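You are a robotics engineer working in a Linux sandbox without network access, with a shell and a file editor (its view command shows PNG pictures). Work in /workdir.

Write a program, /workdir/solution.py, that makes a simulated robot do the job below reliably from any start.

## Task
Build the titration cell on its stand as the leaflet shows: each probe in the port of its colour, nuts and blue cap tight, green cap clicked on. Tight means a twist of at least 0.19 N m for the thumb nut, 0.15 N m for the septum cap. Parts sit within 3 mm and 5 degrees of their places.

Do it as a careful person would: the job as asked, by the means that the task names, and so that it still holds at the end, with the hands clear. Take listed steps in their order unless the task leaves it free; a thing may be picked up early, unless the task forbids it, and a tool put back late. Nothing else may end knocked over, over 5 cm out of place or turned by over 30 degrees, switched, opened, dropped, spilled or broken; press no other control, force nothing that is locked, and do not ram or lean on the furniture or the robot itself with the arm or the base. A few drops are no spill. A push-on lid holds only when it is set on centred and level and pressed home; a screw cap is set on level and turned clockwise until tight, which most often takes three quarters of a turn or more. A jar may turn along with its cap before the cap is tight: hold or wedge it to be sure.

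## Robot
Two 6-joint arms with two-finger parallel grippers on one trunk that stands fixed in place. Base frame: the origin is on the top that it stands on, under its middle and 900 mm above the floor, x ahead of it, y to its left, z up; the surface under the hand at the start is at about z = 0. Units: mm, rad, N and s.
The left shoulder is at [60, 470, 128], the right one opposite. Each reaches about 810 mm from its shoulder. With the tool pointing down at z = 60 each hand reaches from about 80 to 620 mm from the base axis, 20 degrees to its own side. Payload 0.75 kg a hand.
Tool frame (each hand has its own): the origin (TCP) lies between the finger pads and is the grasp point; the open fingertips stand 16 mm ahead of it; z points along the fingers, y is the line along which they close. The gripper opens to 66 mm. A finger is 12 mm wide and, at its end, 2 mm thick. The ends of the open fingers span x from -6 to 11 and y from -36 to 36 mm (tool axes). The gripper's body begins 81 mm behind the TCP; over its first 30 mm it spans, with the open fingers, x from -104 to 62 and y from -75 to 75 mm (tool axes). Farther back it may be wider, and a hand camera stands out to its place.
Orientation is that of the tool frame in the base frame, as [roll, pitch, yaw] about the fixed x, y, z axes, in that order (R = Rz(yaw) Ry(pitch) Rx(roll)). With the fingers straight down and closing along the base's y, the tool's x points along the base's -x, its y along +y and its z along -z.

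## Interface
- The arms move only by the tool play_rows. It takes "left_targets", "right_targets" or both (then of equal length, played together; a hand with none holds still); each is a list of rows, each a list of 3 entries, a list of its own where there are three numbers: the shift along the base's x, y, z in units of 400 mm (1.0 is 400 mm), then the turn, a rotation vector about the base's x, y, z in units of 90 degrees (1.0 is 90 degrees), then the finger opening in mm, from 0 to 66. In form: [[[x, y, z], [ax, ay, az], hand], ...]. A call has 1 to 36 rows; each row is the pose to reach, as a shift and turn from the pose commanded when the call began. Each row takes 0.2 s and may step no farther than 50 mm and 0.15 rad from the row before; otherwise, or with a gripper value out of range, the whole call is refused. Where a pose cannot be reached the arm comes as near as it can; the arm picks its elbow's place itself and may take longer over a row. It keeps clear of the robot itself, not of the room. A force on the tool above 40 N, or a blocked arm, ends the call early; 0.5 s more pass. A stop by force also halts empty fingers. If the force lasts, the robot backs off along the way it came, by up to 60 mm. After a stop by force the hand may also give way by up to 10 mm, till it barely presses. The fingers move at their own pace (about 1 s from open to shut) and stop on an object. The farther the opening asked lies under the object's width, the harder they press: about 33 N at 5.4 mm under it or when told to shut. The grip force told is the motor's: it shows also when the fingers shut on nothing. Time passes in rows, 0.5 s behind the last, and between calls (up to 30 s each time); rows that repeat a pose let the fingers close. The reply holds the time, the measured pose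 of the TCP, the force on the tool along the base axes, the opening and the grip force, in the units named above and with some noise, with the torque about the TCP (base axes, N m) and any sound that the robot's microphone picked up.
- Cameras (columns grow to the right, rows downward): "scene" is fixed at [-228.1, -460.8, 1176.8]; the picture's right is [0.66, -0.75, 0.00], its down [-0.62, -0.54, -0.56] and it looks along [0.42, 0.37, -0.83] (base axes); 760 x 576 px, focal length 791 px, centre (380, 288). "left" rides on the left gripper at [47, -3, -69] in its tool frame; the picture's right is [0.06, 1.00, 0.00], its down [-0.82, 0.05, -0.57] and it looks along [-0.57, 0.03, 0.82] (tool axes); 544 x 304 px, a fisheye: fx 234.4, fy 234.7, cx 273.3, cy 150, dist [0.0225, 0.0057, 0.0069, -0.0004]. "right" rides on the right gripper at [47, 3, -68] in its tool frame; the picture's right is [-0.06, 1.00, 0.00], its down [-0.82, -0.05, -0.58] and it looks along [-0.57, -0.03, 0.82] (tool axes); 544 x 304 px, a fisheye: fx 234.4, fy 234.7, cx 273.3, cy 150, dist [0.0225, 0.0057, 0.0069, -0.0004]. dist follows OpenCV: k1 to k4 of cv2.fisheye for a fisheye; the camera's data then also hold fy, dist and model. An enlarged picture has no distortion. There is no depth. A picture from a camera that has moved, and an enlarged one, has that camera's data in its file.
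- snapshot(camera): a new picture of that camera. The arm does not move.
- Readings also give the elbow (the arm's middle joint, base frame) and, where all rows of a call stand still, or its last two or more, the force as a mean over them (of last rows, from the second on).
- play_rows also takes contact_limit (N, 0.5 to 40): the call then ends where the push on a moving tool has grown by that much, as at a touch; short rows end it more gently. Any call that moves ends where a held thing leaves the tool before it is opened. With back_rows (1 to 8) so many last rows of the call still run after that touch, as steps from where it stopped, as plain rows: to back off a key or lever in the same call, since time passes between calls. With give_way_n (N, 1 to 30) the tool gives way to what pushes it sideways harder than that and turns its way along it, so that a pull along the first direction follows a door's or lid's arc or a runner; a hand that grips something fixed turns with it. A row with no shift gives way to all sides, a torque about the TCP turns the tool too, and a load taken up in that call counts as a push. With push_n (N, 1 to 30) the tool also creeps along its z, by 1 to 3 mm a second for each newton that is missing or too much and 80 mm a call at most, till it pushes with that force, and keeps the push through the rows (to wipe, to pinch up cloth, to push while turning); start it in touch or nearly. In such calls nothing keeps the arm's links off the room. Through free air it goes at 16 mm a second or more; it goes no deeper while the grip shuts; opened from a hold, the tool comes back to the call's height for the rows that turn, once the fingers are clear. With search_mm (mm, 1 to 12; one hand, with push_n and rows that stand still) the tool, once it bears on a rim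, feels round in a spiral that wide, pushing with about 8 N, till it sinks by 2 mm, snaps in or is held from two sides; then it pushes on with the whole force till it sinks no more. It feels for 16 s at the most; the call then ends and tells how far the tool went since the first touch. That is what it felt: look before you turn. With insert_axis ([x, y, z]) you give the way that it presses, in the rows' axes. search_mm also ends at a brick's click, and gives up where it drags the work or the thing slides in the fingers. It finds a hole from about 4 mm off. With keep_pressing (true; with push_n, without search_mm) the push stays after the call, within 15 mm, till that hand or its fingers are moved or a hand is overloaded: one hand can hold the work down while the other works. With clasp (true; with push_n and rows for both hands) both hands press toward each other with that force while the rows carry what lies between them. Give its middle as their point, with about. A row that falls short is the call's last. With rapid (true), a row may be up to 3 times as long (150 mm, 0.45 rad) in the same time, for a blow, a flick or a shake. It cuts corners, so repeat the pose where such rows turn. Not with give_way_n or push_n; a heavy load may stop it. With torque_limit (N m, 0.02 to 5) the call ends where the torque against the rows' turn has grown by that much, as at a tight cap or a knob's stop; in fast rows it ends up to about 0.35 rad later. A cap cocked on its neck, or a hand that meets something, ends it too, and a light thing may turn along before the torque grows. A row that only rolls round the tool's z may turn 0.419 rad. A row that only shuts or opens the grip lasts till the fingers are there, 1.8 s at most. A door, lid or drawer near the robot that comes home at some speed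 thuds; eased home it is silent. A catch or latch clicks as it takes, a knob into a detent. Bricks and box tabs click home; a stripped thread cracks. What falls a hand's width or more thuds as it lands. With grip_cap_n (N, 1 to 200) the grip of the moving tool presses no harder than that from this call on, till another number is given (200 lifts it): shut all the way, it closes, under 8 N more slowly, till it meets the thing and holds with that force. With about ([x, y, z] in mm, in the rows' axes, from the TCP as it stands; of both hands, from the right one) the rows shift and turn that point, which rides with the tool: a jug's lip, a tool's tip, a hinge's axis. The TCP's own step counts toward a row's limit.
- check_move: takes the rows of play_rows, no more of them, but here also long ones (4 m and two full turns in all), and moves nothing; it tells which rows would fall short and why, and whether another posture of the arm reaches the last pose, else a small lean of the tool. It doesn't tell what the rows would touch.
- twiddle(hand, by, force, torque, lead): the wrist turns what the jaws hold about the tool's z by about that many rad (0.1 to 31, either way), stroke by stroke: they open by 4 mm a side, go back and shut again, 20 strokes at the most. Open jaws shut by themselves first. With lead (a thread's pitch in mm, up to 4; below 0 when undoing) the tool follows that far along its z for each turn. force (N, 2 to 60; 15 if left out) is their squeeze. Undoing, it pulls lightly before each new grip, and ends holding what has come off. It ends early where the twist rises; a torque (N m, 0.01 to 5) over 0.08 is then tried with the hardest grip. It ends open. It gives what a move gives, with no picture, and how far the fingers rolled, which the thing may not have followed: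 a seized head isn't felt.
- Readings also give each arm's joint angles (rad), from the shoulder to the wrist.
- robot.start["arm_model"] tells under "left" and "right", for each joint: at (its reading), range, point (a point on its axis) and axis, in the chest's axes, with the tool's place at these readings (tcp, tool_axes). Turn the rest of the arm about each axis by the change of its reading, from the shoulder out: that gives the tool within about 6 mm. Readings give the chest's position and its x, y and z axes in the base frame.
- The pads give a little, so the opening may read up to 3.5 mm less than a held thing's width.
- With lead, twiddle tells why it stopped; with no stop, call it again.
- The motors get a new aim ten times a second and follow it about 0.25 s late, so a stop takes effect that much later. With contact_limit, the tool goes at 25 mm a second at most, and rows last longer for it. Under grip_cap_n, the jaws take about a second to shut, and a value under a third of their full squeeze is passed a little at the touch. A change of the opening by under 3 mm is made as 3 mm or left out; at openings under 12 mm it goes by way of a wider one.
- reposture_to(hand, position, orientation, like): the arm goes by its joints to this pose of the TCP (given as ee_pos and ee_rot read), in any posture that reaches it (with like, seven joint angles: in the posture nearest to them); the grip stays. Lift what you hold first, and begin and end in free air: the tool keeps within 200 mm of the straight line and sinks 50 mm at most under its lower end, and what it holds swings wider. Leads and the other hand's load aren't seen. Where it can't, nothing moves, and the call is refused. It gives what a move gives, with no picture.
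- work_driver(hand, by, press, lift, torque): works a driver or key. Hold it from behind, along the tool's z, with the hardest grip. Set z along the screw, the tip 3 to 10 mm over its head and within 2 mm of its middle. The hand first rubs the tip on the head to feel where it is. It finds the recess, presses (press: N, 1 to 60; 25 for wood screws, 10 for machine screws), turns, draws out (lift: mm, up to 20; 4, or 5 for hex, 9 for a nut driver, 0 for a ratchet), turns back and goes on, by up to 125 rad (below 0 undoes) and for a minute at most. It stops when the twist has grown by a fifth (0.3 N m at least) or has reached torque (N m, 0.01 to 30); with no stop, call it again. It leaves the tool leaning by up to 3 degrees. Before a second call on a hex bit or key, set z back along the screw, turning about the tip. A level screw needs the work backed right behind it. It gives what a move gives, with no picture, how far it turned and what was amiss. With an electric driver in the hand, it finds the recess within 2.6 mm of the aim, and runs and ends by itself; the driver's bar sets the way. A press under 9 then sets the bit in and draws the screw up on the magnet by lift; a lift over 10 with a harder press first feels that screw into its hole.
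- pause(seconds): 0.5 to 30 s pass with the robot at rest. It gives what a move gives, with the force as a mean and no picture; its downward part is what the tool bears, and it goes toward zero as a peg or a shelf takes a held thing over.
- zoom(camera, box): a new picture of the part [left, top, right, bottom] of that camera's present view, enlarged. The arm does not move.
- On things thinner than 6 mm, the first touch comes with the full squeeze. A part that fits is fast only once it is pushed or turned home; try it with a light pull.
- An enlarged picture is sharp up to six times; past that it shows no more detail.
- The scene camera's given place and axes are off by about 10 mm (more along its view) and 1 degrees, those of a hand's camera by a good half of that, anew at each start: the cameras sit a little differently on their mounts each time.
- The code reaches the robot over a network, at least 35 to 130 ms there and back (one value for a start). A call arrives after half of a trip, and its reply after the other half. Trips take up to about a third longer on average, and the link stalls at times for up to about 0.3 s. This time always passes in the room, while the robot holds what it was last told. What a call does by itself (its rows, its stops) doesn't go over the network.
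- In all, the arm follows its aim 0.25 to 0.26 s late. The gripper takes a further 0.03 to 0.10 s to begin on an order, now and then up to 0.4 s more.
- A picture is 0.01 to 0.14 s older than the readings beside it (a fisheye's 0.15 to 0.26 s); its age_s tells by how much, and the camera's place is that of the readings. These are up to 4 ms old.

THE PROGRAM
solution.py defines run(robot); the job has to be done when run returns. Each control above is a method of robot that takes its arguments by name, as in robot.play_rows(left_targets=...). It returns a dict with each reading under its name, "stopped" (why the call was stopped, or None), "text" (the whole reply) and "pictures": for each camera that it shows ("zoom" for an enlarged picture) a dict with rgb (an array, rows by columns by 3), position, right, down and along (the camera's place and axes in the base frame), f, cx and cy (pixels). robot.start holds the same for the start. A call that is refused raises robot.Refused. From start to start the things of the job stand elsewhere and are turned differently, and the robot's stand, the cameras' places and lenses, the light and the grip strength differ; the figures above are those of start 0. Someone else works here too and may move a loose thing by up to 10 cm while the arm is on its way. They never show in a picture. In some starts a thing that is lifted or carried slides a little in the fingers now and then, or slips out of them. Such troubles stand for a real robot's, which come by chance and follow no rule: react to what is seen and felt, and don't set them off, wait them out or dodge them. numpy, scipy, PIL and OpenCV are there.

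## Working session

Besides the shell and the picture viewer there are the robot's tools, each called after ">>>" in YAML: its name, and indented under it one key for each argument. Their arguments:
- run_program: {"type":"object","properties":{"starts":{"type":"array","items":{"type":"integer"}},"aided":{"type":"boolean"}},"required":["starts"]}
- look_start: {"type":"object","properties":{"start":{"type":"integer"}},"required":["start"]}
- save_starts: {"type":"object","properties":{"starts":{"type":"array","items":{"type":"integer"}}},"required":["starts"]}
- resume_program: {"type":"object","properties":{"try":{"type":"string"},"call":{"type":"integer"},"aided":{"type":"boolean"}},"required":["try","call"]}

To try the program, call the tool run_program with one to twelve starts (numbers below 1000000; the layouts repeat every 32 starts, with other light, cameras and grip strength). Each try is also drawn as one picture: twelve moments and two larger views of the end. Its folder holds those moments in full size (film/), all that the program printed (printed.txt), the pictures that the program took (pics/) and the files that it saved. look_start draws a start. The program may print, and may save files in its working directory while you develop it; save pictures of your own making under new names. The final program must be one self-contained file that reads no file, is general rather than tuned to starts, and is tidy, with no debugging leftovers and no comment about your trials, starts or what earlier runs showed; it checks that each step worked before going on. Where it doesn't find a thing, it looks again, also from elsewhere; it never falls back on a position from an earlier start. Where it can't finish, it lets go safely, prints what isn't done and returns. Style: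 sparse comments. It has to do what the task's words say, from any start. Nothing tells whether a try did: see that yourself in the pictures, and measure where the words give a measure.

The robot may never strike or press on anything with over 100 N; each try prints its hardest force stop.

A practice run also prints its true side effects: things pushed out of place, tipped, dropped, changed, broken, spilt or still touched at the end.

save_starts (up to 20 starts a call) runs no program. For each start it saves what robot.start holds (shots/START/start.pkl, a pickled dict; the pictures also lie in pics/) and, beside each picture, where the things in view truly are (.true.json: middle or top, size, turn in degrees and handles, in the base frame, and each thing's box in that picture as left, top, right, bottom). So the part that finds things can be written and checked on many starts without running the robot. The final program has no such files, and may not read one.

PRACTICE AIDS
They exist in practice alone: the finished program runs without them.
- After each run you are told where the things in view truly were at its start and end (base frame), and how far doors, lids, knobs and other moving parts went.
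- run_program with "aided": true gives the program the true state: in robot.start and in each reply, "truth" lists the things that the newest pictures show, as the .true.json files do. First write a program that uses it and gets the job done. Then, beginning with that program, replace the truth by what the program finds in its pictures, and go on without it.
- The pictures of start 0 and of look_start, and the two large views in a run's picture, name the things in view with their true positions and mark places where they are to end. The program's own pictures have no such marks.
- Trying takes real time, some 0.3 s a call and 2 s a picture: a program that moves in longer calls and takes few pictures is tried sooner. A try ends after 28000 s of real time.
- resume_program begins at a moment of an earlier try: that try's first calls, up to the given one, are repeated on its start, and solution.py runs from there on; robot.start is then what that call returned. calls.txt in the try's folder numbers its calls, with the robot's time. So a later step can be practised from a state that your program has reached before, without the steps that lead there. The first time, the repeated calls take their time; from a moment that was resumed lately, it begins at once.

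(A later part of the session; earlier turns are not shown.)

>>> run_program:
  starts: [2]

```text
start 2: the program ran to its end; ended at 1 s after 8 calls; force stops 0; side effects: none; picture: runs/003_start2/film.png
truly, at the start (base frame, mm): cell stirrer stand middle [263.0, 71.0, 77.0], turned -101.0 degrees; centring ring middle [406.0, 256.0, 8.0], turned -82.0 degrees; glass titration cell middle [117.0, 260.0, 41.0], turned -178.0 degrees; stirring cross middle [480.0, -227.0, 6.0], turned -135.0 degrees; seal ring middle [252.0, 351.0, 6.0], turned -123.0 degrees; cell head middle [437.0, 438.0, 16.0], turned 10.0 degrees; rubber septum middle [191.0, -193.0, 7.0], turned 87.0 degrees; drying tube middle [420.0, -170.0, 101.0], turned -90.0 degrees; platinum electrode middle [420.0, -270.0, 67.0], turned -90.0 degrees; dosing tip middle [420.0, -220.0, 63.0], turned -90.0 degrees; drain tube middle [420.0, -120.0, 63.0], turned -90.0 degrees; thumb nut middle [492.0, -7.0, 9.0], turned -108.0 degrees; thumb nut middle [263.0, -347.0, 9.0], turned 21.0 degrees; thumb nut middle [173.0, -67.0, 9.0], turned 134.0 degrees; septum cap middle [494.0, 59.0, 11.0], turned 76.0 degrees; vent cap middle [316.0, -79.0, 14.0], turned 53.0 degrees
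truly, at the end (base frame, mm): cell stirrer stand middle [263.0, 71.0, 77.0], turned -101.0 degrees; centring ring middle [406.0, 256.0, 8.0], turned -82.0 degrees; glass titration cell middle [117.0, 260.0, 41.0], turned -178.0 degrees; stirring cross middle [480.0, -227.0, 6.0], turned -135.0 degrees; seal ring middle [252.0, 351.0, 6.0], turned -123.0 degrees; cell head middle [437.0, 438.0, 16.0], turned 10.0 degrees; rubber septum middle [191.0, -193.0, 7.0], turned 87.0 degrees; drying tube middle [420.0, -170.0, 101.0], turned -90.0 degrees; platinum electrode middle [420.0, -270.0, 67.0], turned -90.0 degrees; dosing tip middle [420.0, -220.0, 63.0], turned -90.0 degrees; drain tube middle [420.0, -120.0, 63.0], turned -90.0 degrees; thumb nut middle [492.0, -7.0, 9.0], turned -108.0 degrees; thumb nut middle [263.0, -347.0, 9.0], turned 21.0 degrees; thumb nut middle [173.0, -67.0, 9.0], turned 134.0 degrees; septum cap middle [494.0, 59.0, 11.0], turned 76.0 degrees; vent cap middle [316.0, -79.0, 14.0], turned 53.0 degrees
{'position': array([-104.7, -342.2,  924.1]), 'right': array([ 0.5548, -0.832 ,  0.    ]), 'down': array([-0.7074, -0.4718, -0.5263]), 'along': array([ 0.4379,  0.292 , -0.8503]), 'f': 1421.0, 'cx': 296.0, 'cy': 691.2, 'age_s': 0.027, 'rgb': (576, 760, 3)}
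{'position': array([-104.7, -342.2,  924.1]), 'right': array([ 0.5548, -0.832 ,  0.    ]), 'down': array([-0.7074, -0.4718, -0.5263]), 'along': array([ 0.4379,  0.292 , -0.8503]), 'f': 3789.2, 'cx': 380.0, 'cy': 1843.2, 'age_s': 0.027, 'rgb': (576, 760, 3)}
{'position': array([-104.7, -342.2,  924.1]), 'right': array([ 0.5548, -0.832 ,  0.    ]), 'down': array([-0.7074, -0.4718, -0.5263]), 'along': array([ 0.4379,  0.292 , -0.8503]), 'f': 3100.3, 'cx': -38.9, 'cy': 1298.6, 'age_s': 0.027, 'rgb': (576, 760, 3)}
{'position': array([-104.7, -342.2,  924.1]), 'right': array([ 0.5548, -0.832 ,  0.    ]), 'down': array([-0.7074, -0.4718, -0.5263]), 'along': array([ 0.4379,  0.292 , -0.8503]), 'f': 3100.3, 'cx': 497.8, 'cy': 1193.9, 'age_s': 0.027, 'rgb': (576, 760, 3)}
{'position': array([-104.7, -342.2,  924.1]), 'right': array([ 0.5548, -0.832 ,  0.    ]), 'down': array([-0.7074, -0.4718, -0.5263]), 'along': array([ 0.4379,  0.292 , -0.8503]), 'f': 2841.9, 'cx': 140.0, 'cy': 854.4, 'age_s': 0.027, 'rgb': (576, 760, 3)}
{'position': array([-104.7, -342.2,  924.1]), 'right': array([ 0.5548, -0.832 ,  0.    ]), 'down': array([-0.7074, -0.4718, -0.5263]), 'along': array([ 0.4379,  0.292 , -0.8503]), 'f': 2435.9, 'cx': 688.6, 'cy': 238.6, 'age_s': 0.028, 'rgb': (576, 760, 3)}
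{'position': array([-104.7, -342.2,  924.1]), 'right': array([ 0.5548, -0.832 ,  0.    ]), 'down': array([-0.7074, -0.4718, -0.5263]), 'along': array([ 0.4379,  0.292 , -0.8503]), 'f': 4547.1, 'cx': 1532.0, 'cy': 1175.0, 'age_s': 0.018, 'rgb': (576, 760, 3)}
{'position': array([-104.7, -342.2,  924.1]), 'right': array([ 0.5548, -0.832 ,  0.    ]), 'down': array([-0.7074, -0.4718, -0.5263]), 'along': array([ 0.4379,  0.292 , -0.8503]), 'f': 2965.5, 'cx': -145.9, 'cy': 215.4, 'age_s': 0.018, 'rgb': (576, 760, 3)}
5.01 times; it has an f, cx and cy of its own dict_keys(['stopped', 'text', '5.01 times; it has an f, cx and cy of its own', 'pictures'])
```

```bash
cd /workdir; ls -R runs/003_start2; cat runs/003_start2/calls.txt; cat > mont.py <<'E'
import sys, cv2, numpy as np
def mont(files,out,cols=2,scale=1.0,label=True):
    ims=[cv2.imread(f) if isinstance(f,str) else f for f in files]
    if scale!=1: ims=[cv2.resize(i,None,fx=scale,fy=scale,interpolation=cv2.INTER_AREA if scale<1 else cv2.INTER_CUBIC) for i in ims]
    h=max(i.shape[0] for i in ims); w=max(i.shape[1] for i in ims)
    rows=(len(ims)+cols-1)//cols
    M=np.zeros((rows*h,cols*w,3),np.uint8)
    for k,i in enumerate(ims):
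        i=i.copy()
        if label and isinstance(files[k],str): cv2.putText(i,files[k].split('/')[-1][:-4],(3,12),0,0.45,(0,255,255),1)
        M[k//cols*h:k//cols*h+i.shape[0],k%cols*w:k%cols*w+i.shape[1]]=i
    cv2.imwrite(out,M)
if __name__=='__main__':
    mont(sys.argv[4:],sys.argv[1],int(sys.argv[2]),float(sys.argv[3]))
E
cd runs/003_start2/pics; f=($(ls *zoom*.png)); python3 /workdir/mont.py /workdir/tmp/a.png 2 1 ${f[@]:1:4}; python3 /workdir/mont.py /workdir/tmp/b.png 2 1 ${f[0]} ${f[@]:5:3}
```

```text
runs/003_start2:
calls.txt
film
film.png
pics
printed.txt
solution.py

runs/003_start2/film:
00_0s.png
01_0s.png
02_0s.png
03_0s.png
04_0s.png
05_0s.png
06_1s.png
07_1s.png
08_1s.png
09_1s.png
10_1s.png
11_1s.png

runs/003_start2/pics:
000_left.json
000_left.png
000_right.json
000_right.png
000_scene.json
000_scene.png
001_zoom.json
001_zoom.png
002_zoom.json
002_zoom.png
003_zoom.json
003_zoom.png
004_zoom.json
004_zoom.png
005_zoom.json
005_zoom.png
006_zoom.json
006_zoom.png
007_zoom.json
007_zoom.png
008_zoom.json
008_zoom.png
1 0.1 s zoom
2 0.2 s zoom
3 0.3 s zoom
4 0.4 s zoom
5 0.5 s zoom
6 0.6 s zoom
7 0.7 s zoom
8 0.8 s zoom
```

View /workdir/tmp/a.png

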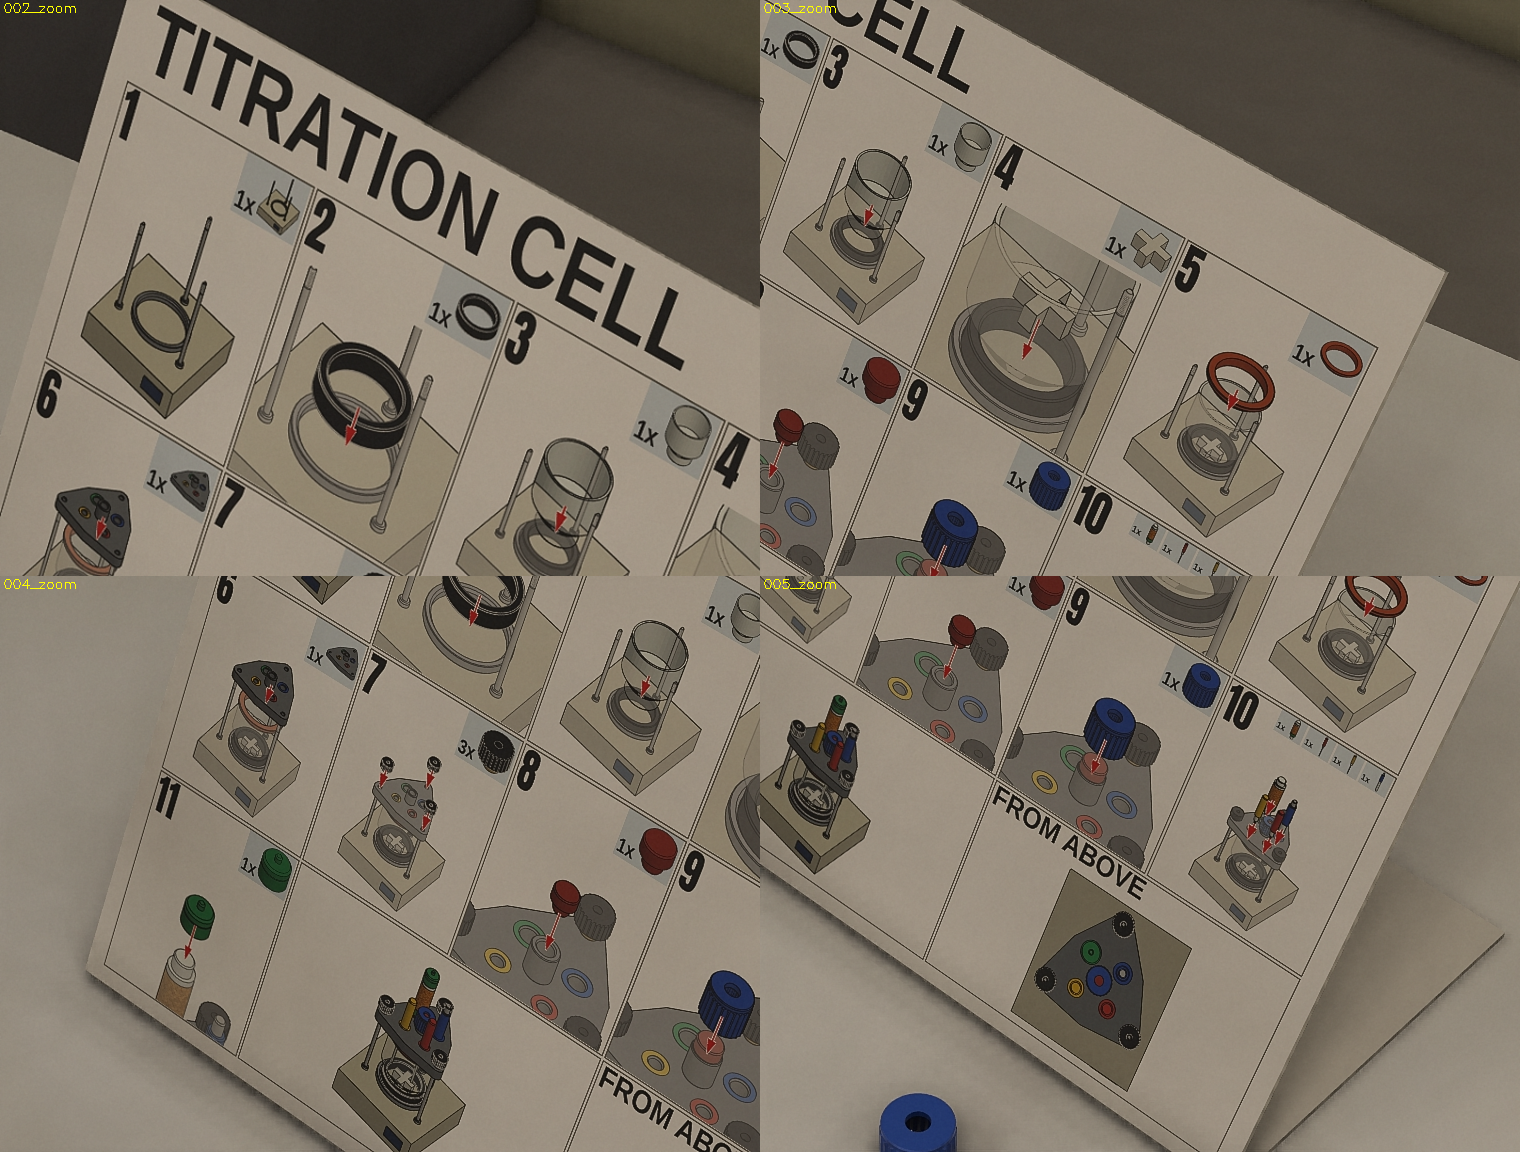

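View /workdir/tmp/b.png

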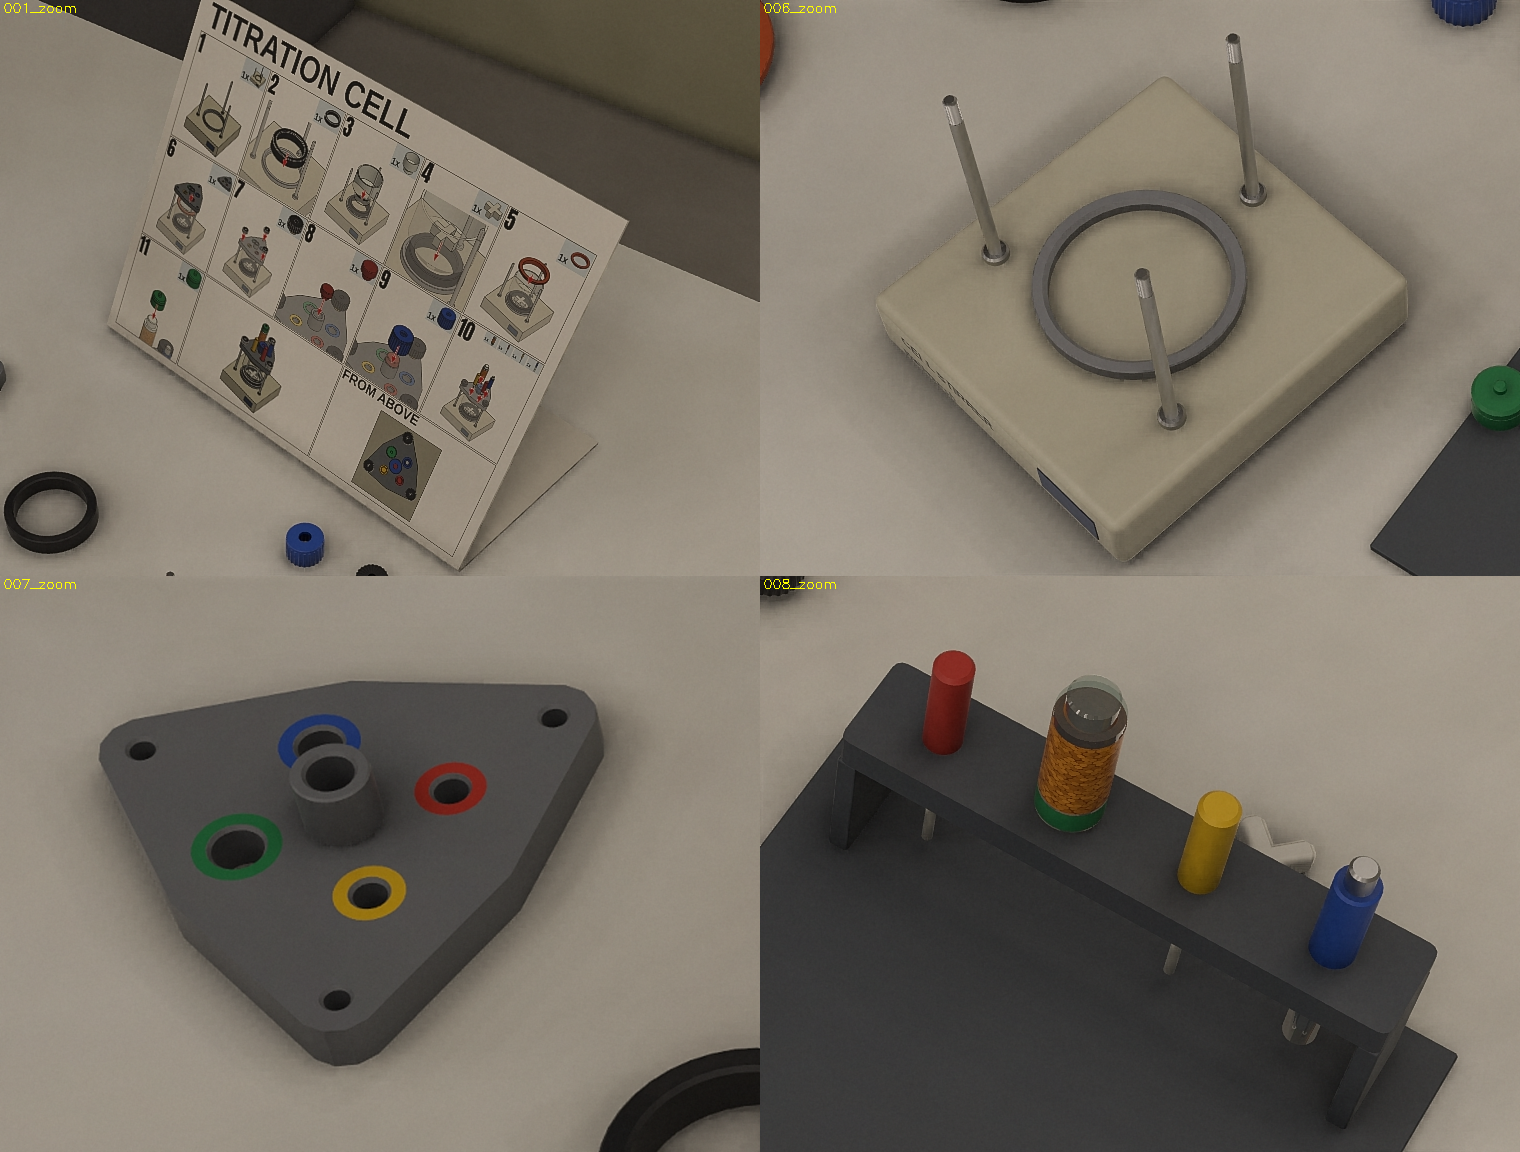

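```bash
cd /workdir; python3 - <<'E'
import pickle, json, numpy as np
np.set_printoptions(suppress=True,linewidth=200,precision=1)
for s in range(20):
    d=pickle.load(open(f'shots/{s}/start.pkl','rb'))
    am=d['arm_model']; p=d['pictures']['scene']
    L=np.array(am['left']['point'][1]);R=np.array(am['right']['point'][1])
    th=json.load(open(f'shots/{s}/pics/000_scene.true.json'))['things']
    print(s,L,R,d['chest position'],'cam',p['position'],p['f'],p['rgb'].shape,'L',d['left_ee_pos'],'R',d['right_ee_pos'], d['pictures']['left']['f'])
    print('    ',' '.join(f"{t['name'].split()[-1][:5]}:{np.linalg.norm(np.array(t['centre'][:2])-L[:2]):.0f}/{np.linalg.norm(np.array(t['centre'][:2])-R[:2]):.0f}" for t in th))
E
python3 mont.py tmp/a.png 4 0.55 $(for s in 5 6 7 8 9 10 11 12 13 14 15 16 17 18 19; do echo shots/$s/pics/000_scene.png; done)
```

```text
0 [ 60. 470.   0.] [  60. -470.    0.] [-0.2, -0.0, 127.9] cam [-228.1 -460.8 1176.8] 791.3 (576, 760, 3) L [287.8, 16.8, 224.8] R [324.8, -262.0, 284.9] 234.4
     stand:477/729 ring:372/653 cell:184/800 cross:767/381 ring:239/981 head:414/1058 septu:769/219 tube:648/530 elect:732/456 tip:689/491 tube:608/569 nut:762/288 nut:873/603 nut:692/431 cap:487/560 cap:608/332
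1 [ 60. 470.   0.] [  60. -470.    0.] [-0.1, -0.0, 128.1] cam [ -26.5  396.6 1125.1] 498.1 (576, 760, 3) L [315.2, 158.7, 280.5] R [312.3, -164.6, 278.4] 234.4
     stand:361/681 ring:365/881 cell:178/774 cross:837/525 ring:182/1048 head:330/1032 septu:579/760 tube:639/535 elect:726/466 tip:682/499 tube:598/574 nut:437/789 nut:480/462 nut:853/400 cap:632/361 cap:638/394
2 [ 60. 470.   0.] [  60. -470.    0.] [0.1, -0.0, 127.9] cam [-104.7 -342.2  924.1] 592.1 (576, 760, 3) L [394.7, 470.7, 203.3] R [354.4, -413.9, 318.3] 234.4
     stand:448/578 ring:407/804 cell:218/732 cross:814/485 ring:226/843 head:378/983 septu:676/306 tube:734/469 elect:823/412 tip:778/438 tube:691/502 nut:644/633 nut:842/237 nut:549/419 cap:598/684 cap:606/467
3 [ 60. 470.   0.] [  60. -470.    0.] [-0.1, 0.1, 128.0] cam [1174.4 -663.1 1141.8] 791.3 (576, 760, 3) L [312.9, 162.9, 226.7] R [327.5, -131.6, 225.7] 234.4
     stand:880/735 ring:782/403 cell:1025/697 cross:777/517 ring:1020/527 head:935/366 septu:612/736 tube:535/744 elect:492/834 tip:511/789 tube:562/699 nut:764/609 nut:414/745 nut:657/581 cap:603/549 cap:669/493
4 [ 60. 470.   0.] [  60. -470.    0.] [-0.1, 0.1, 128.0] cam [1073.1 -526.9  957.9] 601.6 (576, 760, 3) L [365.8, 200.5, 225.4] R [325.7, -135.7, 225.0] 234.4
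     stand:748/610 ring:693/460 cell:830/412 cross:760/836 ring:1085/619 head:1004/382 septu:600/581 tube:509/696 elect:447/783 tip:476/739 tube:545/655 nut:938/618 nut:538/889 nut:343/884 cap:421/658 cap:597/515
5 [ 60. 470.   0.] [  60. -470.    0.] [-0.0, 0.1, 128.0] cam [-469.7 -291.2  692.6] 791.3 (576, 760, 3) L [368.3, 272.6, 226.0] R [343.9, -76.0, 224.3] 234.4
     stand:399/659 ring:254/843 cell:257/694 cross:408/532 ring:190/952 head:422/1119 septu:426/521 tube:649/538 elect:734/469 tip:691/502 tube:608/576 nut:799/645 nut:668/573 nut:739/418 cap:799/308 cap:497/743
6 [ 60. 470.   0.] [  60. -470.    0.] [-0.1, 0.1, 127.8] cam [-370.4 -621.3  522.3] 675.0 (576, 760, 3) L [345.1, 71.2, 223.9] R [395.6, -470.0, 217.6] 234.4
     stand:403/667 ring:490/818 cell:166/825 cross:726/390 ring:240/1057 head:395/991 septu:650/440 tube:649/538 elect:734/469 tip:691/502 tube:608/576 nut:310/815 nut:653/354 nut:558/565 cap:713/590 cap:807/290
7 [ 60. 470.   0.] [  60. -470.    0.] [-0.1, -0.2, 127.9] cam [-48.1 643.5 957. ] 590.1 (576, 760, 3) L [395.4, 469.7, 203.4] R [288.1, -408.4, 313.7] 234.4
     stand:560/484 ring:675/579 cell:367/643 cross:993/582 ring:170/775 head:515/905 septu:556/623 tube:831/415 elect:921/377 tip:876/393 tube:787/442 nut:895/178 nut:798/145 nut:655/285 cap:738/370 cap:651/323
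8 [ 60. 470.   0.] [  60. -470.    0.] [0.0, 0.0, 128.1] cam [-284.  -422.5 1170.5] 791.3 (576, 760, 3) L [353.9, 272.1, 227.2] R [349.1, -51.6, 224.8] 234.4
     stand:359/614 ring:468/816 cell:246/848 cross:413/715 ring:162/985 head:386/979 septu:308/759 tube:649/538 elect:734/469 tip:691/502 tube:608/576 nut:529/513 nut:555/418 nut:757/282 cap:601/688 cap:724/624
9 [ 60. 470.   0.] [  60. -470.    0.] [0.0, 0.1, 128.0] cam [-344.1 -557.4 1044.6] 791.3 (576, 760, 3) L [279.8, 70.6, 271.8] R [356.6, -216.5, 225.7] 234.4
     stand:428/669 ring:517/775 cell:226/831 cross:689/356 ring:164/1010 head:401/1039 septu:562/407 tube:649/538 elect:734/469 tip:691/502 tube:608/576 nut:564/535 nut:606/350 nut:689/462 cap:597/708 cap:769/600
10 [ 60. 470.   0.] [  60. -470.    0.] [-0.1, 0.0, 128.0] cam [-324.5  456.6  815.7] 639.1 (576, 760, 3) L [395.5, 471.0, 203.1] R [284.6, -307.0, 334.6] 234.4
     stand:575/486 ring:694/563 cell:378/609 cross:607/355 ring:188/799 head:381/879 septu:480/708 tube:831/396 elect:925/369 tip:878/379 tube:784/418 nut:873/471 nut:955/502 nut:788/249 cap:688/269 cap:915/311
11 [ 60. 470.   0.] [  60. -470.    0.] [0.0, 0.1, 128.1] cam [-289.1  872.2 1237.2] 758.6 (576, 760, 3) L [320.7, 147.3, 226.5] R [326.5, -134.3, 257.6] 234.4
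     stand:291/687 ring:164/929 cell:385/766 cross:411/534 ring:164/1075 head:394/1134 septu:727/513 tube:576/563 elect:661/484 tip:618/522 tube:536/605 nut:423/581 nut:724/299 nut:552/388 cap:615/333 cap:768/482
12 [ 60. 470.   0.] [  60. -470.    0.] [-0.0, -0.0, 128.1] cam [-130.2  784.2 1175.5] 716.3 (576, 760, 3) L [333.5, 113.9, 224.9] R [363.6, -203.7, 225.7] 234.4
     stand:479/559 ring:356/818 cell:345/597 cross:485/759 ring:179/962 head:513/1001 septu:674/310 tube:733/477 elect:822/421 tip:777/447 tube:691/511 nut:598/429 nut:693/458 nut:761/241 cap:935/330 cap:625/640
13 [ 60. 470.   0.] [  60. -470.    0.] [0.0, 0.1, 127.8] cam [-313.4  880.1 1139.3] 791.3 (576, 760, 3) L [320.8, 145.9, 226.4] R [276.6, -81.5, 277.1] 234.4
     stand:331/701 ring:389/896 cell:234/870 ring:181/1007 head:358/1060 septu:571/699 tube:580/546 elect:666/468 tip:623/506 tube:538/588 nut:532/755 nut:658/308 nut:390/557 cap:486/800 cap:552/398 holde:564/483
14 [ 60. 470.   0.] [  60. -470.    0.] [0.0, 0.3, 128.2] cam [  54.2   64.4 1067.5] 774.5 (576, 760, 3) L [337.6, 101.0, 224.6] R [359.8, -211.4, 225.8] 234.4
     stand:393/697 ring:397/900 cell:245/699 cross:651/644 ring:191/958 head:366/1037 septu:820/514 tube:649/538 elect:734/469 tip:691/502 tube:608/576 nut:561/677 nut:554/619 nut:613/368 cap:477/490 cap:809/401
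15 [ 60. 470.   0.] [  60. -470.    0.] [-0.0, 0.1, 127.9] cam [1044.2  609.2  677.7] 661.9 (576, 760, 3) L [303.2, 181.6, 277.9] R [347.3, -62.1, 225.2] 234.4
     stand:911/743 ring:862/401 cell:714/451 cross:615/887 ring:1100/618 head:1074/413 septu:802/619 tube:501/687 elect:441/776 tip:469/731 tube:536/643 nut:512/952 nut:495/849 nut:689/842 cap:519/746 cap:411/894
16 [ 60. 470.   0.] [  60. -470.    0.] [0.0, -0.1, 127.9] cam [-424.4 1074.4  827.1] 791.3 (576, 760, 3) L [329.5, 125.0, 226.1] R [324.3, -138.6, 247.9] 234.4
     stand:365/660 ring:440/808 cell:235/705 cross:770/311 ring:172/944 head:394/1087 septu:541/743 tube:620/518 elect:707/442 tip:663/479 tube:579/559 nut:576/704 nut:684/615 nut:495/508 cap:595/394 cap:546/435
17 [ 60. 470.   0.] [  60. -470.    0.] [-0.1, 0.1, 128.1] cam [1152.6  742.  1081.6] 791.3 (576, 760, 3) L [329.3, 258.4, 283.9] R [286.8, -34.7, 248.1] 234.4
     stand:743/760 ring:707/456 cell:930/724 cross:579/578 ring:1060/638 head:949/351 septu:493/935 tube:447/783 elect:399/872 tip:421/827 tube:476/739 nut:293/713 nut:625/608 nut:568/747 cap:508/1071 cap:293/836
18 [ 60. 470.   0.] [  60. -470.    0.] [-0.0, 0.1, 128.1] cam [-604.7 -728.4  650. ] 791.3 (576, 760, 3) L [328.3, 127.5, 224.8] R [316.9, -155.8, 274.4] 234.4
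     stand:357/641 ring:431/788 cell:252/825 cross:558/386 ring:183/1012 head:468/1045 tube:623/506 elect:711/431 tip:666/468 tube:580/546 nut:486/685 nut:543/400 nut:676/268 cap:660/408 cap:686/330 holde:610/440
19 [ 60. 470.   0.] [  60. -470.    0.] [0.0, -0.1, 128.0] cam [-172.1  927.1 1163.5] 791.3 (576, 760, 3) L [395.1, 471.3, 203.2] R [327.1, -368.2, 338.2] 234.4
     stand:513/469 ring:509/708 cell:336/639 cross:852/495 ring:172/816 head:321/861 septu:751/417 tube:812/427 elect:904/389 tip:857/405 tube:767/452 nut:1026/508 nut:638/308 nut:737/492 cap:920/275 cap:763/177
```

View /workdir/tmp/a.png

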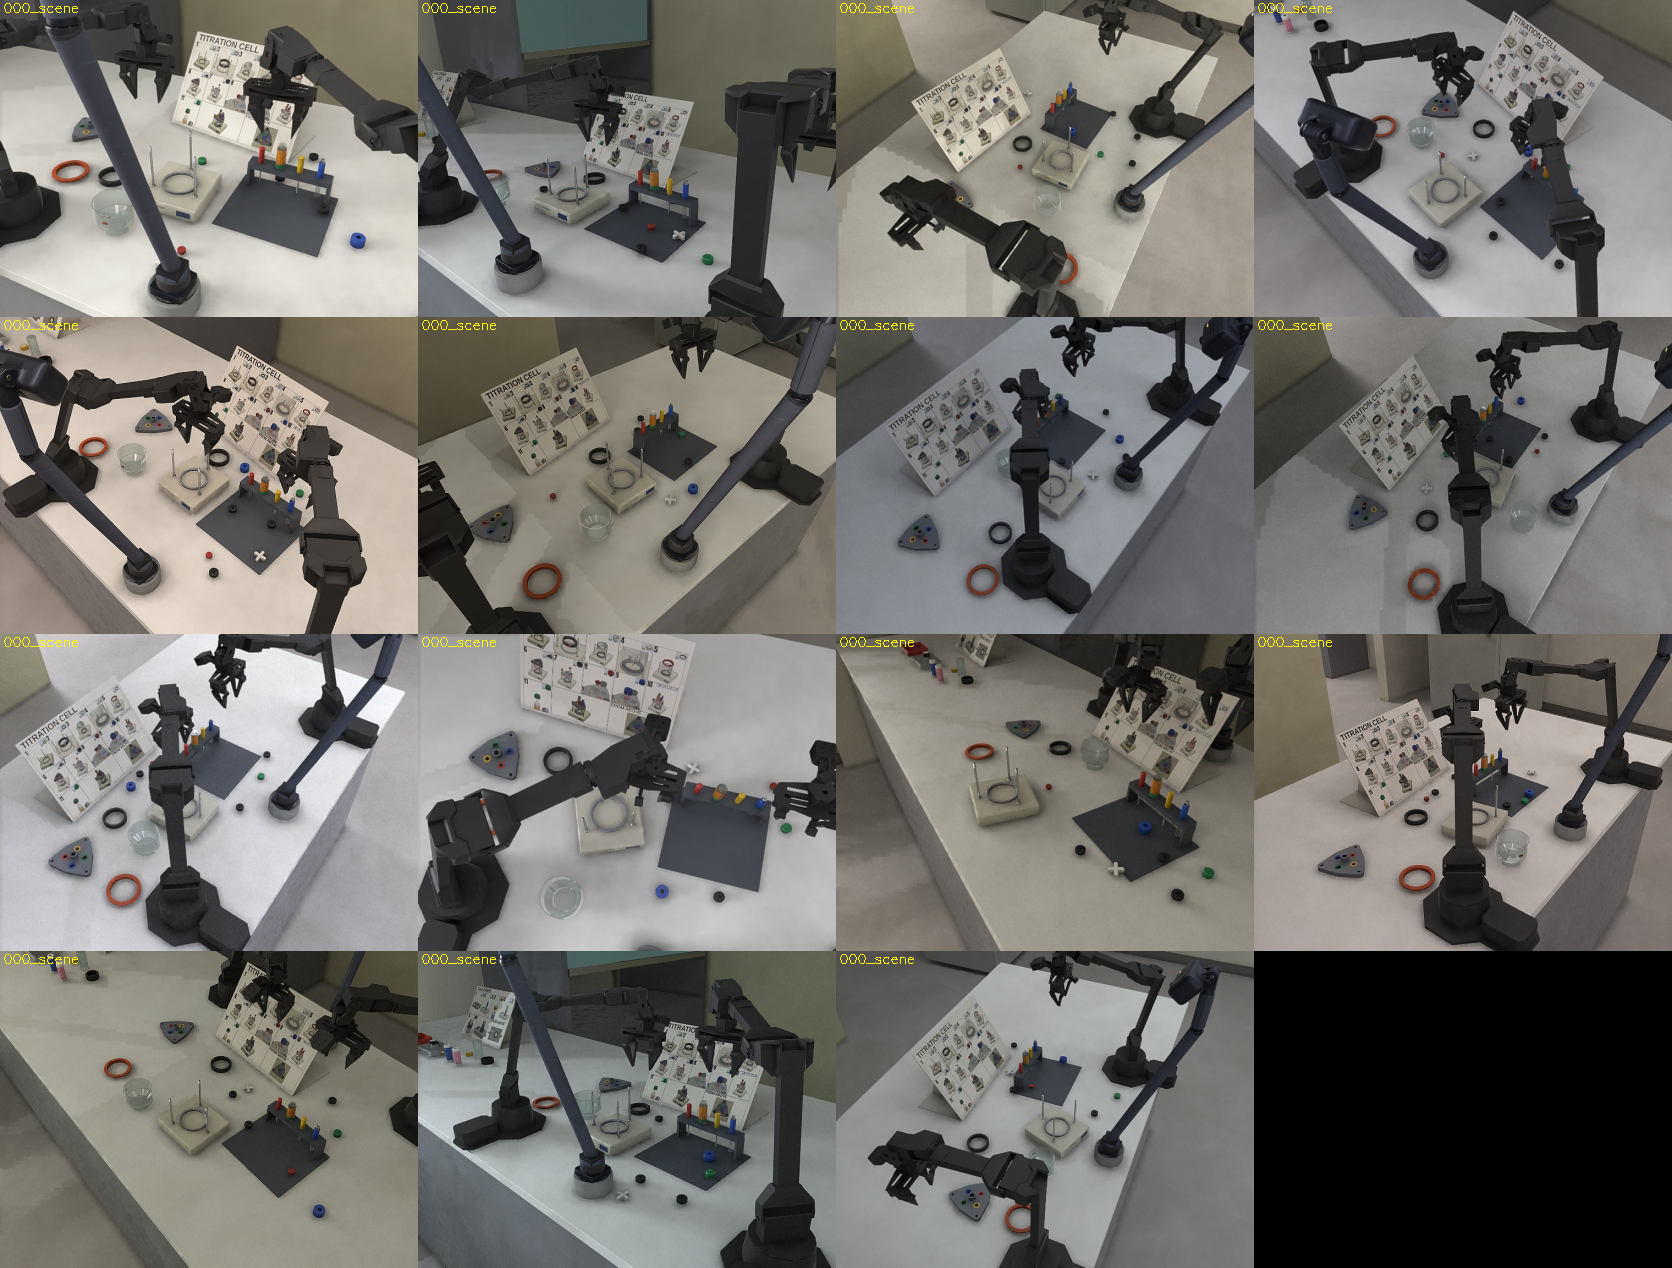

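```bash
cd /workdir; cat > solution.py <<'E'
import numpy as np, time
def run(robot):
    print(robot.start.keys())
    print(robot.start.get('truth'))
    t=time.time()
    r=robot.play_rows(left_targets=[[[0,0.05*i,0],[0,0,0],66] for i in range(1,6)])
    print(time.time()-t, r.keys(), r['pictures'].keys()); print(r['text']); 
    print(str(r.get('truth'))[:600])
    t=time.time()
    r=robot.play_rows(left_targets=[[[0,0,0],[0,0,0],66]])
    print(time.time()-t, r['pictures'].keys(), r['left_ee_pos'],r['left_ee_rot'],r['t'])
    t=time.time()
    r=robot.pause(seconds=0.5)
    print(time.time()-t, r['pictures'].keys(), r['text'])
    t=time.time()
    r=robot.snapshot(camera='left')
    print(time.time()-t, r.keys(), r['pictures'].keys(), r['text'])
    t=time.time()
    r=robot.zoom(camera='left',box=[136,0,408,152])
    print(time.time()-t, r['pictures'].keys(), r['text'])
    p=r['pictures']['zoom'];print({a:(b if a!='rgb' else b.shape) for a,b in p.items()})
    r=robot.zoom(camera='left',box=[200,50,350,200])
    p=r['pictures']['zoom'];print({a:(b if a!='rgb' else b.shape) for a,b in p.items()})
    t=time.time()
    r=robot.check_move(left_targets=[[[0.5,-0.5,0],[0,0,0],66]])
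    print(time.time()-t, r)
    for i in range(6):
        r=robot.play_rows(left_targets=[[[0.0025,0,0],[0,0,0],66 if i<3 else 20]])
        print(r['left_ee_pos'],r['left_ee_rot'],r['t'],r['left_joint angles'],r['left_ft_force'],r['left_width'])
    r=robot.play_rows(left_targets=[[[0,0,0],[0,0,0],0]])
    print(r['text'])
    r=robot.snapshot(camera='left')
    r=robot.zoom(camera='left',box=[200,50,350,200])
E
```

```text
(no output)
```

>>> run_program:
  starts: [2]
  aided: true

```text
start 2: the program ran to its end; ended at 10 s after 16 calls; force stops 0; side effects: none; picture: runs/004_start2/film.png
truly, at the start (base frame, mm): cell stirrer stand middle [263.0, 71.0, 77.0], turned -101.0 degrees; centring ring middle [406.0, 256.0, 8.0], turned -82.0 degrees; glass titration cell middle [117.0, 260.0, 41.0], turned -178.0 degrees; stirring cross middle [480.0, -227.0, 6.0], turned -135.0 degrees; seal ring middle [252.0, 351.0, 6.0], turned -123.0 degrees; cell head middle [437.0, 438.0, 16.0], turned 10.0 degrees; rubber septum middle [191.0, -193.0, 7.0], turned 87.0 degrees; drying tube middle [420.0, -170.0, 101.0], turned -90.0 degrees; platinum electrode middle [420.0, -270.0, 67.0], turned -90.0 degrees; dosing tip middle [420.0, -220.0, 63.0], turned -90.0 degrees; drain tube middle [420.0, -120.0, 63.0], turned -90.0 degrees; thumb nut middle [492.0, -7.0, 9.0], turned -108.0 degrees; thumb nut middle [263.0, -347.0, 9.0], turned 21.0 degrees; thumb nut middle [173.0, -67.0, 9.0], turned 134.0 degrees; septum cap middle [494.0, 59.0, 11.0], turned 76.0 degrees; vent cap middle [316.0, -79.0, 14.0], turned 53.0 degrees
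truly, at the end (base frame, mm): cell stirrer stand middle [263.0, 71.0, 77.0], turned -101.0 degrees; centring ring middle [406.0, 256.0, 8.0], turned -82.0 degrees; glass titration cell middle [117.0, 260.0, 41.0], turned -178.0 degrees; stirring cross middle [480.0, -227.0, 6.0], turned -135.0 degrees; seal ring middle [252.0, 351.0, 6.0], turned -123.0 degrees; cell head middle [437.0, 438.0, 16.0], turned 10.0 degrees; rubber septum middle [191.0, -193.0, 7.0], turned 87.0 degrees; drying tube middle [420.0, -170.0, 101.0], turned -90.0 degrees; platinum electrode middle [420.0, -270.0, 67.0], turned -90.0 degrees; dosing tip middle [420.0, -220.0, 63.0], turned -90.0 degrees; drain tube middle [420.0, -120.0, 63.0], turned -90.0 degrees; thumb nut middle [492.0, -7.0, 9.0], turned -108.0 degrees; thumb nut middle [263.0, -347.0, 9.0], turned 21.0 degrees; thumb nut middle [173.0, -67.0, 9.0], turned 134.0 degrees; septum cap middle [494.0, 59.0, 11.0], turned 76.0 degrees; vent cap middle [316.0, -79.0, 14.0], turned 53.0 degrees
': [420.0, -220.0, 63.0], 'size': [14.0, 14.0, 110.0], 'yaw': -90.0, 'tilt': 0, 'foot_top_z': [8.0, 118.0]}, {'name': 'drain tube', 'centre': [420.0, -120.0, 63.0], 'size': [14.0, 14.0, 110.0], 'yaw': -90.0, 'tilt': 0, 'foot_top_z': [8.0, 118.0]}, {'name': 'thumb nut', 'centre': [492.0, -7.0, 9.0], 'size': [26.0, 26.0, 17.0], 'yaw': -108.0, 'tilt': 0, 'foot_top_z': [0.0, 17.0]}, {'name': 'thumb nut', 'centre': [263.0, -347.0, 9.0], 'size': [26.0, 26.0, 17.0], 'yaw': 21.0, 'tilt': 0, 'foot_top_z': [0.0, 17.0]}, {'name': 'thumb nut', 'centre': [173.0, -67.0, 9.0], 'size': [26.0, 26.0, 17.0], 'yaw': 134.0, 'tilt': 0, 'foot_top_z': [0.0, 17.0]}, {'name': 'septum cap', 'centre': [494.0, 59.0, 11.0], 'size': [31.0, 31.0, 21.0], 'yaw': 76.0, 'tilt':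 0, 'foot_top_z': [0.0, 21.0]}, {'name': 'vent cap', 'centre': [316.0, -79.0, 14.0], 'size': [25.0, 25.0, 19.0], 'yaw': 53.0, 'tilt': 0, 'foot_top_z': [4.0, 23.0]}], 'pictures': {}}
[393.0, 571.1, 201.7] [-3.141, -0.012, 3.141] 4.7 [-0.293, -0.026, 0.0, 1.691, -0.003, 1.491, -0.293] [-5.5, -1.9, -2.5] 66.0
[393.6, 571.2, 202.2] [-3.141, -0.012, 3.141] 5.5 [-0.293, -0.023, 0.0, 1.686, -0.003, 1.492, -0.293] [-5.2, -1.9, -3.0] 66.0
[395.2, 571.3, 202.7] [-3.141, -0.012, 3.141] 6.3 [-0.291, -0.019, 0.0, 1.681, -0.003, 1.494, -0.293] [-5.6, -1.5, -3.1] 66.0
[395.7, 571.0, 203.0] [-3.138, -0.015, 3.142] 7.1 [-0.291, -0.014, 0.0, 1.674, -0.002, 1.501, -0.293] [-3.4, -0.9, -0.9] 20.5
[396.1, 570.2, 203.1] [-3.138, -0.015, 3.14] 7.9 [-0.29, -0.014, 0.0, 1.672, -0.002, 1.501, -0.291] [-4.0, -0.7, -2.3] 20.2
[396.7, 570.1, 202.2] [-3.136, -0.017, 3.14] 8.7 [-0.288, -0.012, 0.0, 1.672, -0.002, 1.501, -0.29] [-5.6, -1.4, -2.7] 20.2
t: 10.1
left_ee_pos: [398.1, 570.4, 202.6]
left_ee_rot: [-3.138, -0.015, 3.14]
left_ft_force: [-4.7, -0.7, -2.8]
left_mean force: [-4.75, -1.17, -2.41]
left_moment: [0.09, -0.05, -0.01]
left_width: 0.0
left_grasp_force: 24.2
left_joint angles: [-0.288, -0.009, 0.0, 1.667, -0.002, 1.501, -0.29]
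left_elbow: [115.1, 486.0, 429.0]
right_ee_pos: [355.1, -413.8, 317.7]
right_ee_rot: [3.141, -0.009, -3.14]
right_ft_force: [2.1, -0.4, 0.1]
right_mean force: [1.07, 0.37, 1.22]
right_moment: [0.02, 0.11, -0.01]
right_width: 66.0
right_grasp_force: 0.0
right_joint angles: [0.187, -0.15, 0.0, 1.436, 0.002, 1.864, 0.185]
right_elbow: [74.0, -466.9, 433.9]
left joints allow a turn about the tool's z of: [2.618, -3.316]
chest position: [0.1, -0.0, 127.9]
chest axes: [[1.0, 0.0, 0.0], [0.0, 1.0, 0.0], [0.0, 0.0, 1.0]]
```

```bash
cd /workdir; cut -c1-700 runs/004_start2/printed.txt | grep -v '^right_\|^chest' | head -70; ls runs/004_start2/pics runs/004_start2; cat runs/004_start2/calls.txt; cd runs/004_start2/pics; python3 /workdir/mont.py /workdir/tmp/a.png 3 1 $(ls *.png | grep -v 000_ | head -9)
```

```text
dict_keys(['stopped', 'text', 't', 'left_ee_pos', 'left_ee_rot', 'left_ft_force', 'left_moment', 'left_width', 'left_grasp_force', 'left_joint angles', 'left_elbow', 'right_ee_pos', 'right_ee_rot', 'right_ft_force', 'right_moment', 'right_width', 'right_grasp_force', 'right_joint angles', 'right_elbow', 'chest position', 'chest axes', 'truth', 'pictures', 'arm_model'])
[{'name': 'cell stirrer stand', 'centre': [263.0, 71.0, 77.0], 'size': [160.0, 170.0, 153.0], 'yaw': -101.0, 'tilt': 0, 'foot_top_z': [0.0, 153.0]}, {'name': 'centring ring', 'centre': [406.0, 256.0, 8.0], 'size': [78.0, 78.0, 16.0], 'yaw': -82.0, 'tilt': 0, 'foot_top_z': [0.0, 16.0]}, {'name': 'glass titration cell', 'centre': [117.0, 260.0, 41.0], 'size': [94.0, 94.0, 82.0], 'yaw': -178.0, 'tilt': 0, 'foot_top_z': [0.0, 82.0]}, {'name': 'stirring cross', 'centre': [480.0, -227.0, 6.0], 'size': [38.0, 38.0, 12.0], 'yaw': -135.0, 'tilt': 0, 'foot_top_z': [0.0, 12.0]}, {'name': 'seal ring', 'centre': [252.0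, 351.0, 6.0], 'size': [100.0, 100.0, 12.0], 'yaw': -123.0, 'tilt': 0, 'foot_top_z': [0
1.2479567527770996 dict_keys(['stopped', 'text', 't', 'left_ee_pos', 'left_ee_rot', 'left_ft_force', 'left_moment', 'left_width', 'left_grasp_force', 'left_joint angles', 'left_elbow', 'right_ee_pos', 'right_ee_rot', 'right_ft_force', 'right_moment', 'right_width', 'right_grasp_force', 'right_joint angles', 'right_elbow', "left joints allow a turn about the tool's z of", 'chest position', 'chest axes', 'truth', 'pictures']) dict_keys([])
t: 1.6
left_ee_pos: [391.8, 570.6, 201.4]
left_ee_rot: [-3.141, -0.012, -3.14]
left_ft_force: [-5.9, -2.7, -2.9]
left_moment: [0.05, -0.12, 0.04]
left_width: 66.0
left_grasp_force: 0.0
left_joint angles: [-0.293, -0.031, 0.0, 1.696, -0.003, 1.489, -0.291]
left_elbow: [108.1, 485.1, 429.9]
left joints allow a turn about the tool's z of: [2.618, -3.316]
[{'name': 'cell stirrer stand', 'centre': [263.0, 71.0, 77.0], 'size': [160.0, 170.0, 153.0], 'yaw': -101.0, 'tilt': 0, 'foot_top_z': [0.0, 153.0]}, {'name': 'centring ring', 'centre': [406.0, 256.0, 8.0], 'size': [78.0, 78.0, 16.0], 'yaw': -82.0, 'tilt': 0, 'foot_top_z': [0.0, 16.0]}, {'name': 'glass titration cell', 'centre': [117.0, 260.0, 41.0], 'size': [94.0, 94.0, 82.0], 'yaw': -178.0, 'tilt': 0, 'foot_top_z': [0.0, 82.0]}, {'name': 'stirring cross', 'centre': [480.0, -227.0, 6.0], 'size': [38.0, 38.0, 12.0], 'yaw': -135.0, 'tilt': 0, 'foot_top_z': [0.0, 12.0]}, {'name': 'seal ring', 'ce
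0.6903915405273438 dict_keys([]) [391.9, 570.7, 201.6] [-3.141, -0.012, -3.14] 2.4
0.7577643394470215 dict_keys([]) t: 3.5
left_ee_pos: [392.1, 570.7, 201.7]
left_ee_rot: [-3.141, -0.011, -3.14]
left_ft_force: [-5.8, -1.8, -2.4]
left_mean force: [-4.99, -1.65, -2.56]
left_moment: [0.06, -0.11, 0.0]
left_width: 66.0
left_grasp_force: 0.1
left_joint angles: [-0.293, -0.03, 0.0, 1.695, -0.003, 1.489, -0.291]
left_elbow: [108.1, 485.1, 429.9]
1.1405134201049805 dict_keys(['stopped', 'text', 'taken', 'truth', 'pictures']) dict_keys(['left']) taken
1.0446505546569824 dict_keys(['zoom']) 1.53 times; it has an f, cx and cy of its own
{'position': array([346.5, 568.1, 271.2]), 'right': array([-0.0628,  0.998 ,  0.0012]), 'down': array([0.823 , 0.0511, 0.5658]), 'along': array([ 0.5646,  0.0366, -0.8245]), 'f': 359.0, 'cx': 275.2, 'cy': 420.4, 'age_s': 0.21, 'rgb': (544, 544, 3)}
{'position': array([346.6, 568.2, 271.2]), 'right': array([-0.0628,  0.998 ,  0.0013]), 'down': array([0.823 , 0.0511, 0.5658]), 'along': array([ 0.5646,  0.0366, -0.8245]), 'f': 774.1, 'cx': 265.2, 'cy': 366.6, 'age_s': 0.234, 'rgb': (544, 544, 3)}
0.25161004066467285 {'stopped': None, 'text': 'left hand would fall short: row 1 (row 1: the arm is stretched; short by 5.0 mm and 0.0 rad; no clear posture reaches the last pose from here; it does with the tool turned by [0.367, -0.367, 0.0] rad about the base axes)', 'left hand would fall short': 'row 1 (row 1: the arm is stretched; short by 5.0 mm and 0.0 rad; no clear posture reaches the last pose from here; it does with the tool turned by [0.367, -0.367, 0.0] rad about the base axes)', 'truth': [{'name': 'cell stirrer stand', 'centre': [263.0, 71.0, 77.0], 'size': [160.0, 170.0, 153.0], 'yaw': -101.0, 'tilt': 0, 'foot_top_z': [0.0, 153.0]}, {'name': 'centring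 ring', 'centre': [406.0, 25
[393.0, 571.1, 201.7] [-3.141, -0.012, 3.141] 4.7 [-0.293, -0.026, 0.0, 1.691, -0.003, 1.491, -0.293] [-5.5, -1.9, -2.5] 66.0
[393.6, 571.2, 202.2] [-3.141, -0.012, 3.141] 5.5 [-0.293, -0.023, 0.0, 1.686, -0.003, 1.492, -0.293] [-5.2, -1.9, -3.0] 66.0
[395.2, 571.3, 202.7] [-3.141, -0.012, 3.141] 6.3 [-0.291, -0.019, 0.0, 1.681, -0.003, 1.494, -0.293] [-5.6, -1.5, -3.1] 66.0
[395.7, 571.0, 203.0] [-3.138, -0.015, 3.142] 7.1 [-0.291, -0.014, 0.0, 1.674, -0.002, 1.501, -0.293] [-3.4, -0.9, -0.9] 20.5
[396.1, 570.2, 203.1] [-3.138, -0.015, 3.14] 7.9 [-0.29, -0.014, 0.0, 1.672, -0.002, 1.501, -0.291] [-4.0, -0.7, -2.3] 20.2
[396.7, 570.1, 202.2] [-3.136, -0.017, 3.14] 8.7 [-0.288, -0.012, 0.0, 1.672, -0.002, 1.501, -0.29] [-5.6, -1.4, -2.7] 20.2
t: 10.1
left_ee_pos: [398.1, 570.4, 202.6]
left_ee_rot: [-3.138, -0.015, 3.14]
left_ft_force: [-4.7, -0.7, -2.8]
left_mean force: [-4.75, -1.17, -2.41]
left_moment: [0.09, -0.05, -0.01]
left_width: 0.0
left_grasp_force: 24.2
left_joint angles: [-0.288, -0.009, 0.0, 1.667, -0.002, 1.501, -0.29]
left_elbow: [115.1, 486.0, 429.0]
left joints allow a turn about the tool's z of: [2.618, -3.316]
runs/004_start2:
calls.txt
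film
film.png
pics
printed.txt
solution.py

runs/004_start2/pics:
000_left.json
000_left.png
000_right.json
000_right.png
000_scene.json
000_scene.png
004_left.json
004_left.png
005_zoom.json
005_zoom.png
006_zoom.json
006_zoom.png
016_left.json
016_left.png
017_zoom.json
017_zoom.png
1 1.6 s play_rows
2 2.4 s play_rows
3 3.5 s pause
4 3.6 s snapshot
5 3.7 s zoom
6 3.8 s zoom
7 3.9 s check_move
8 4.7 s play_rows
9 5.5 s play_rows
10 6.3 s play_rows
11 7.1 s play_rows
12 7.9 s play_rows
13 8.7 s play_rows
14 10.1 s play_rows
15 10.2 s snapshot
16 10.3 s zoom
```

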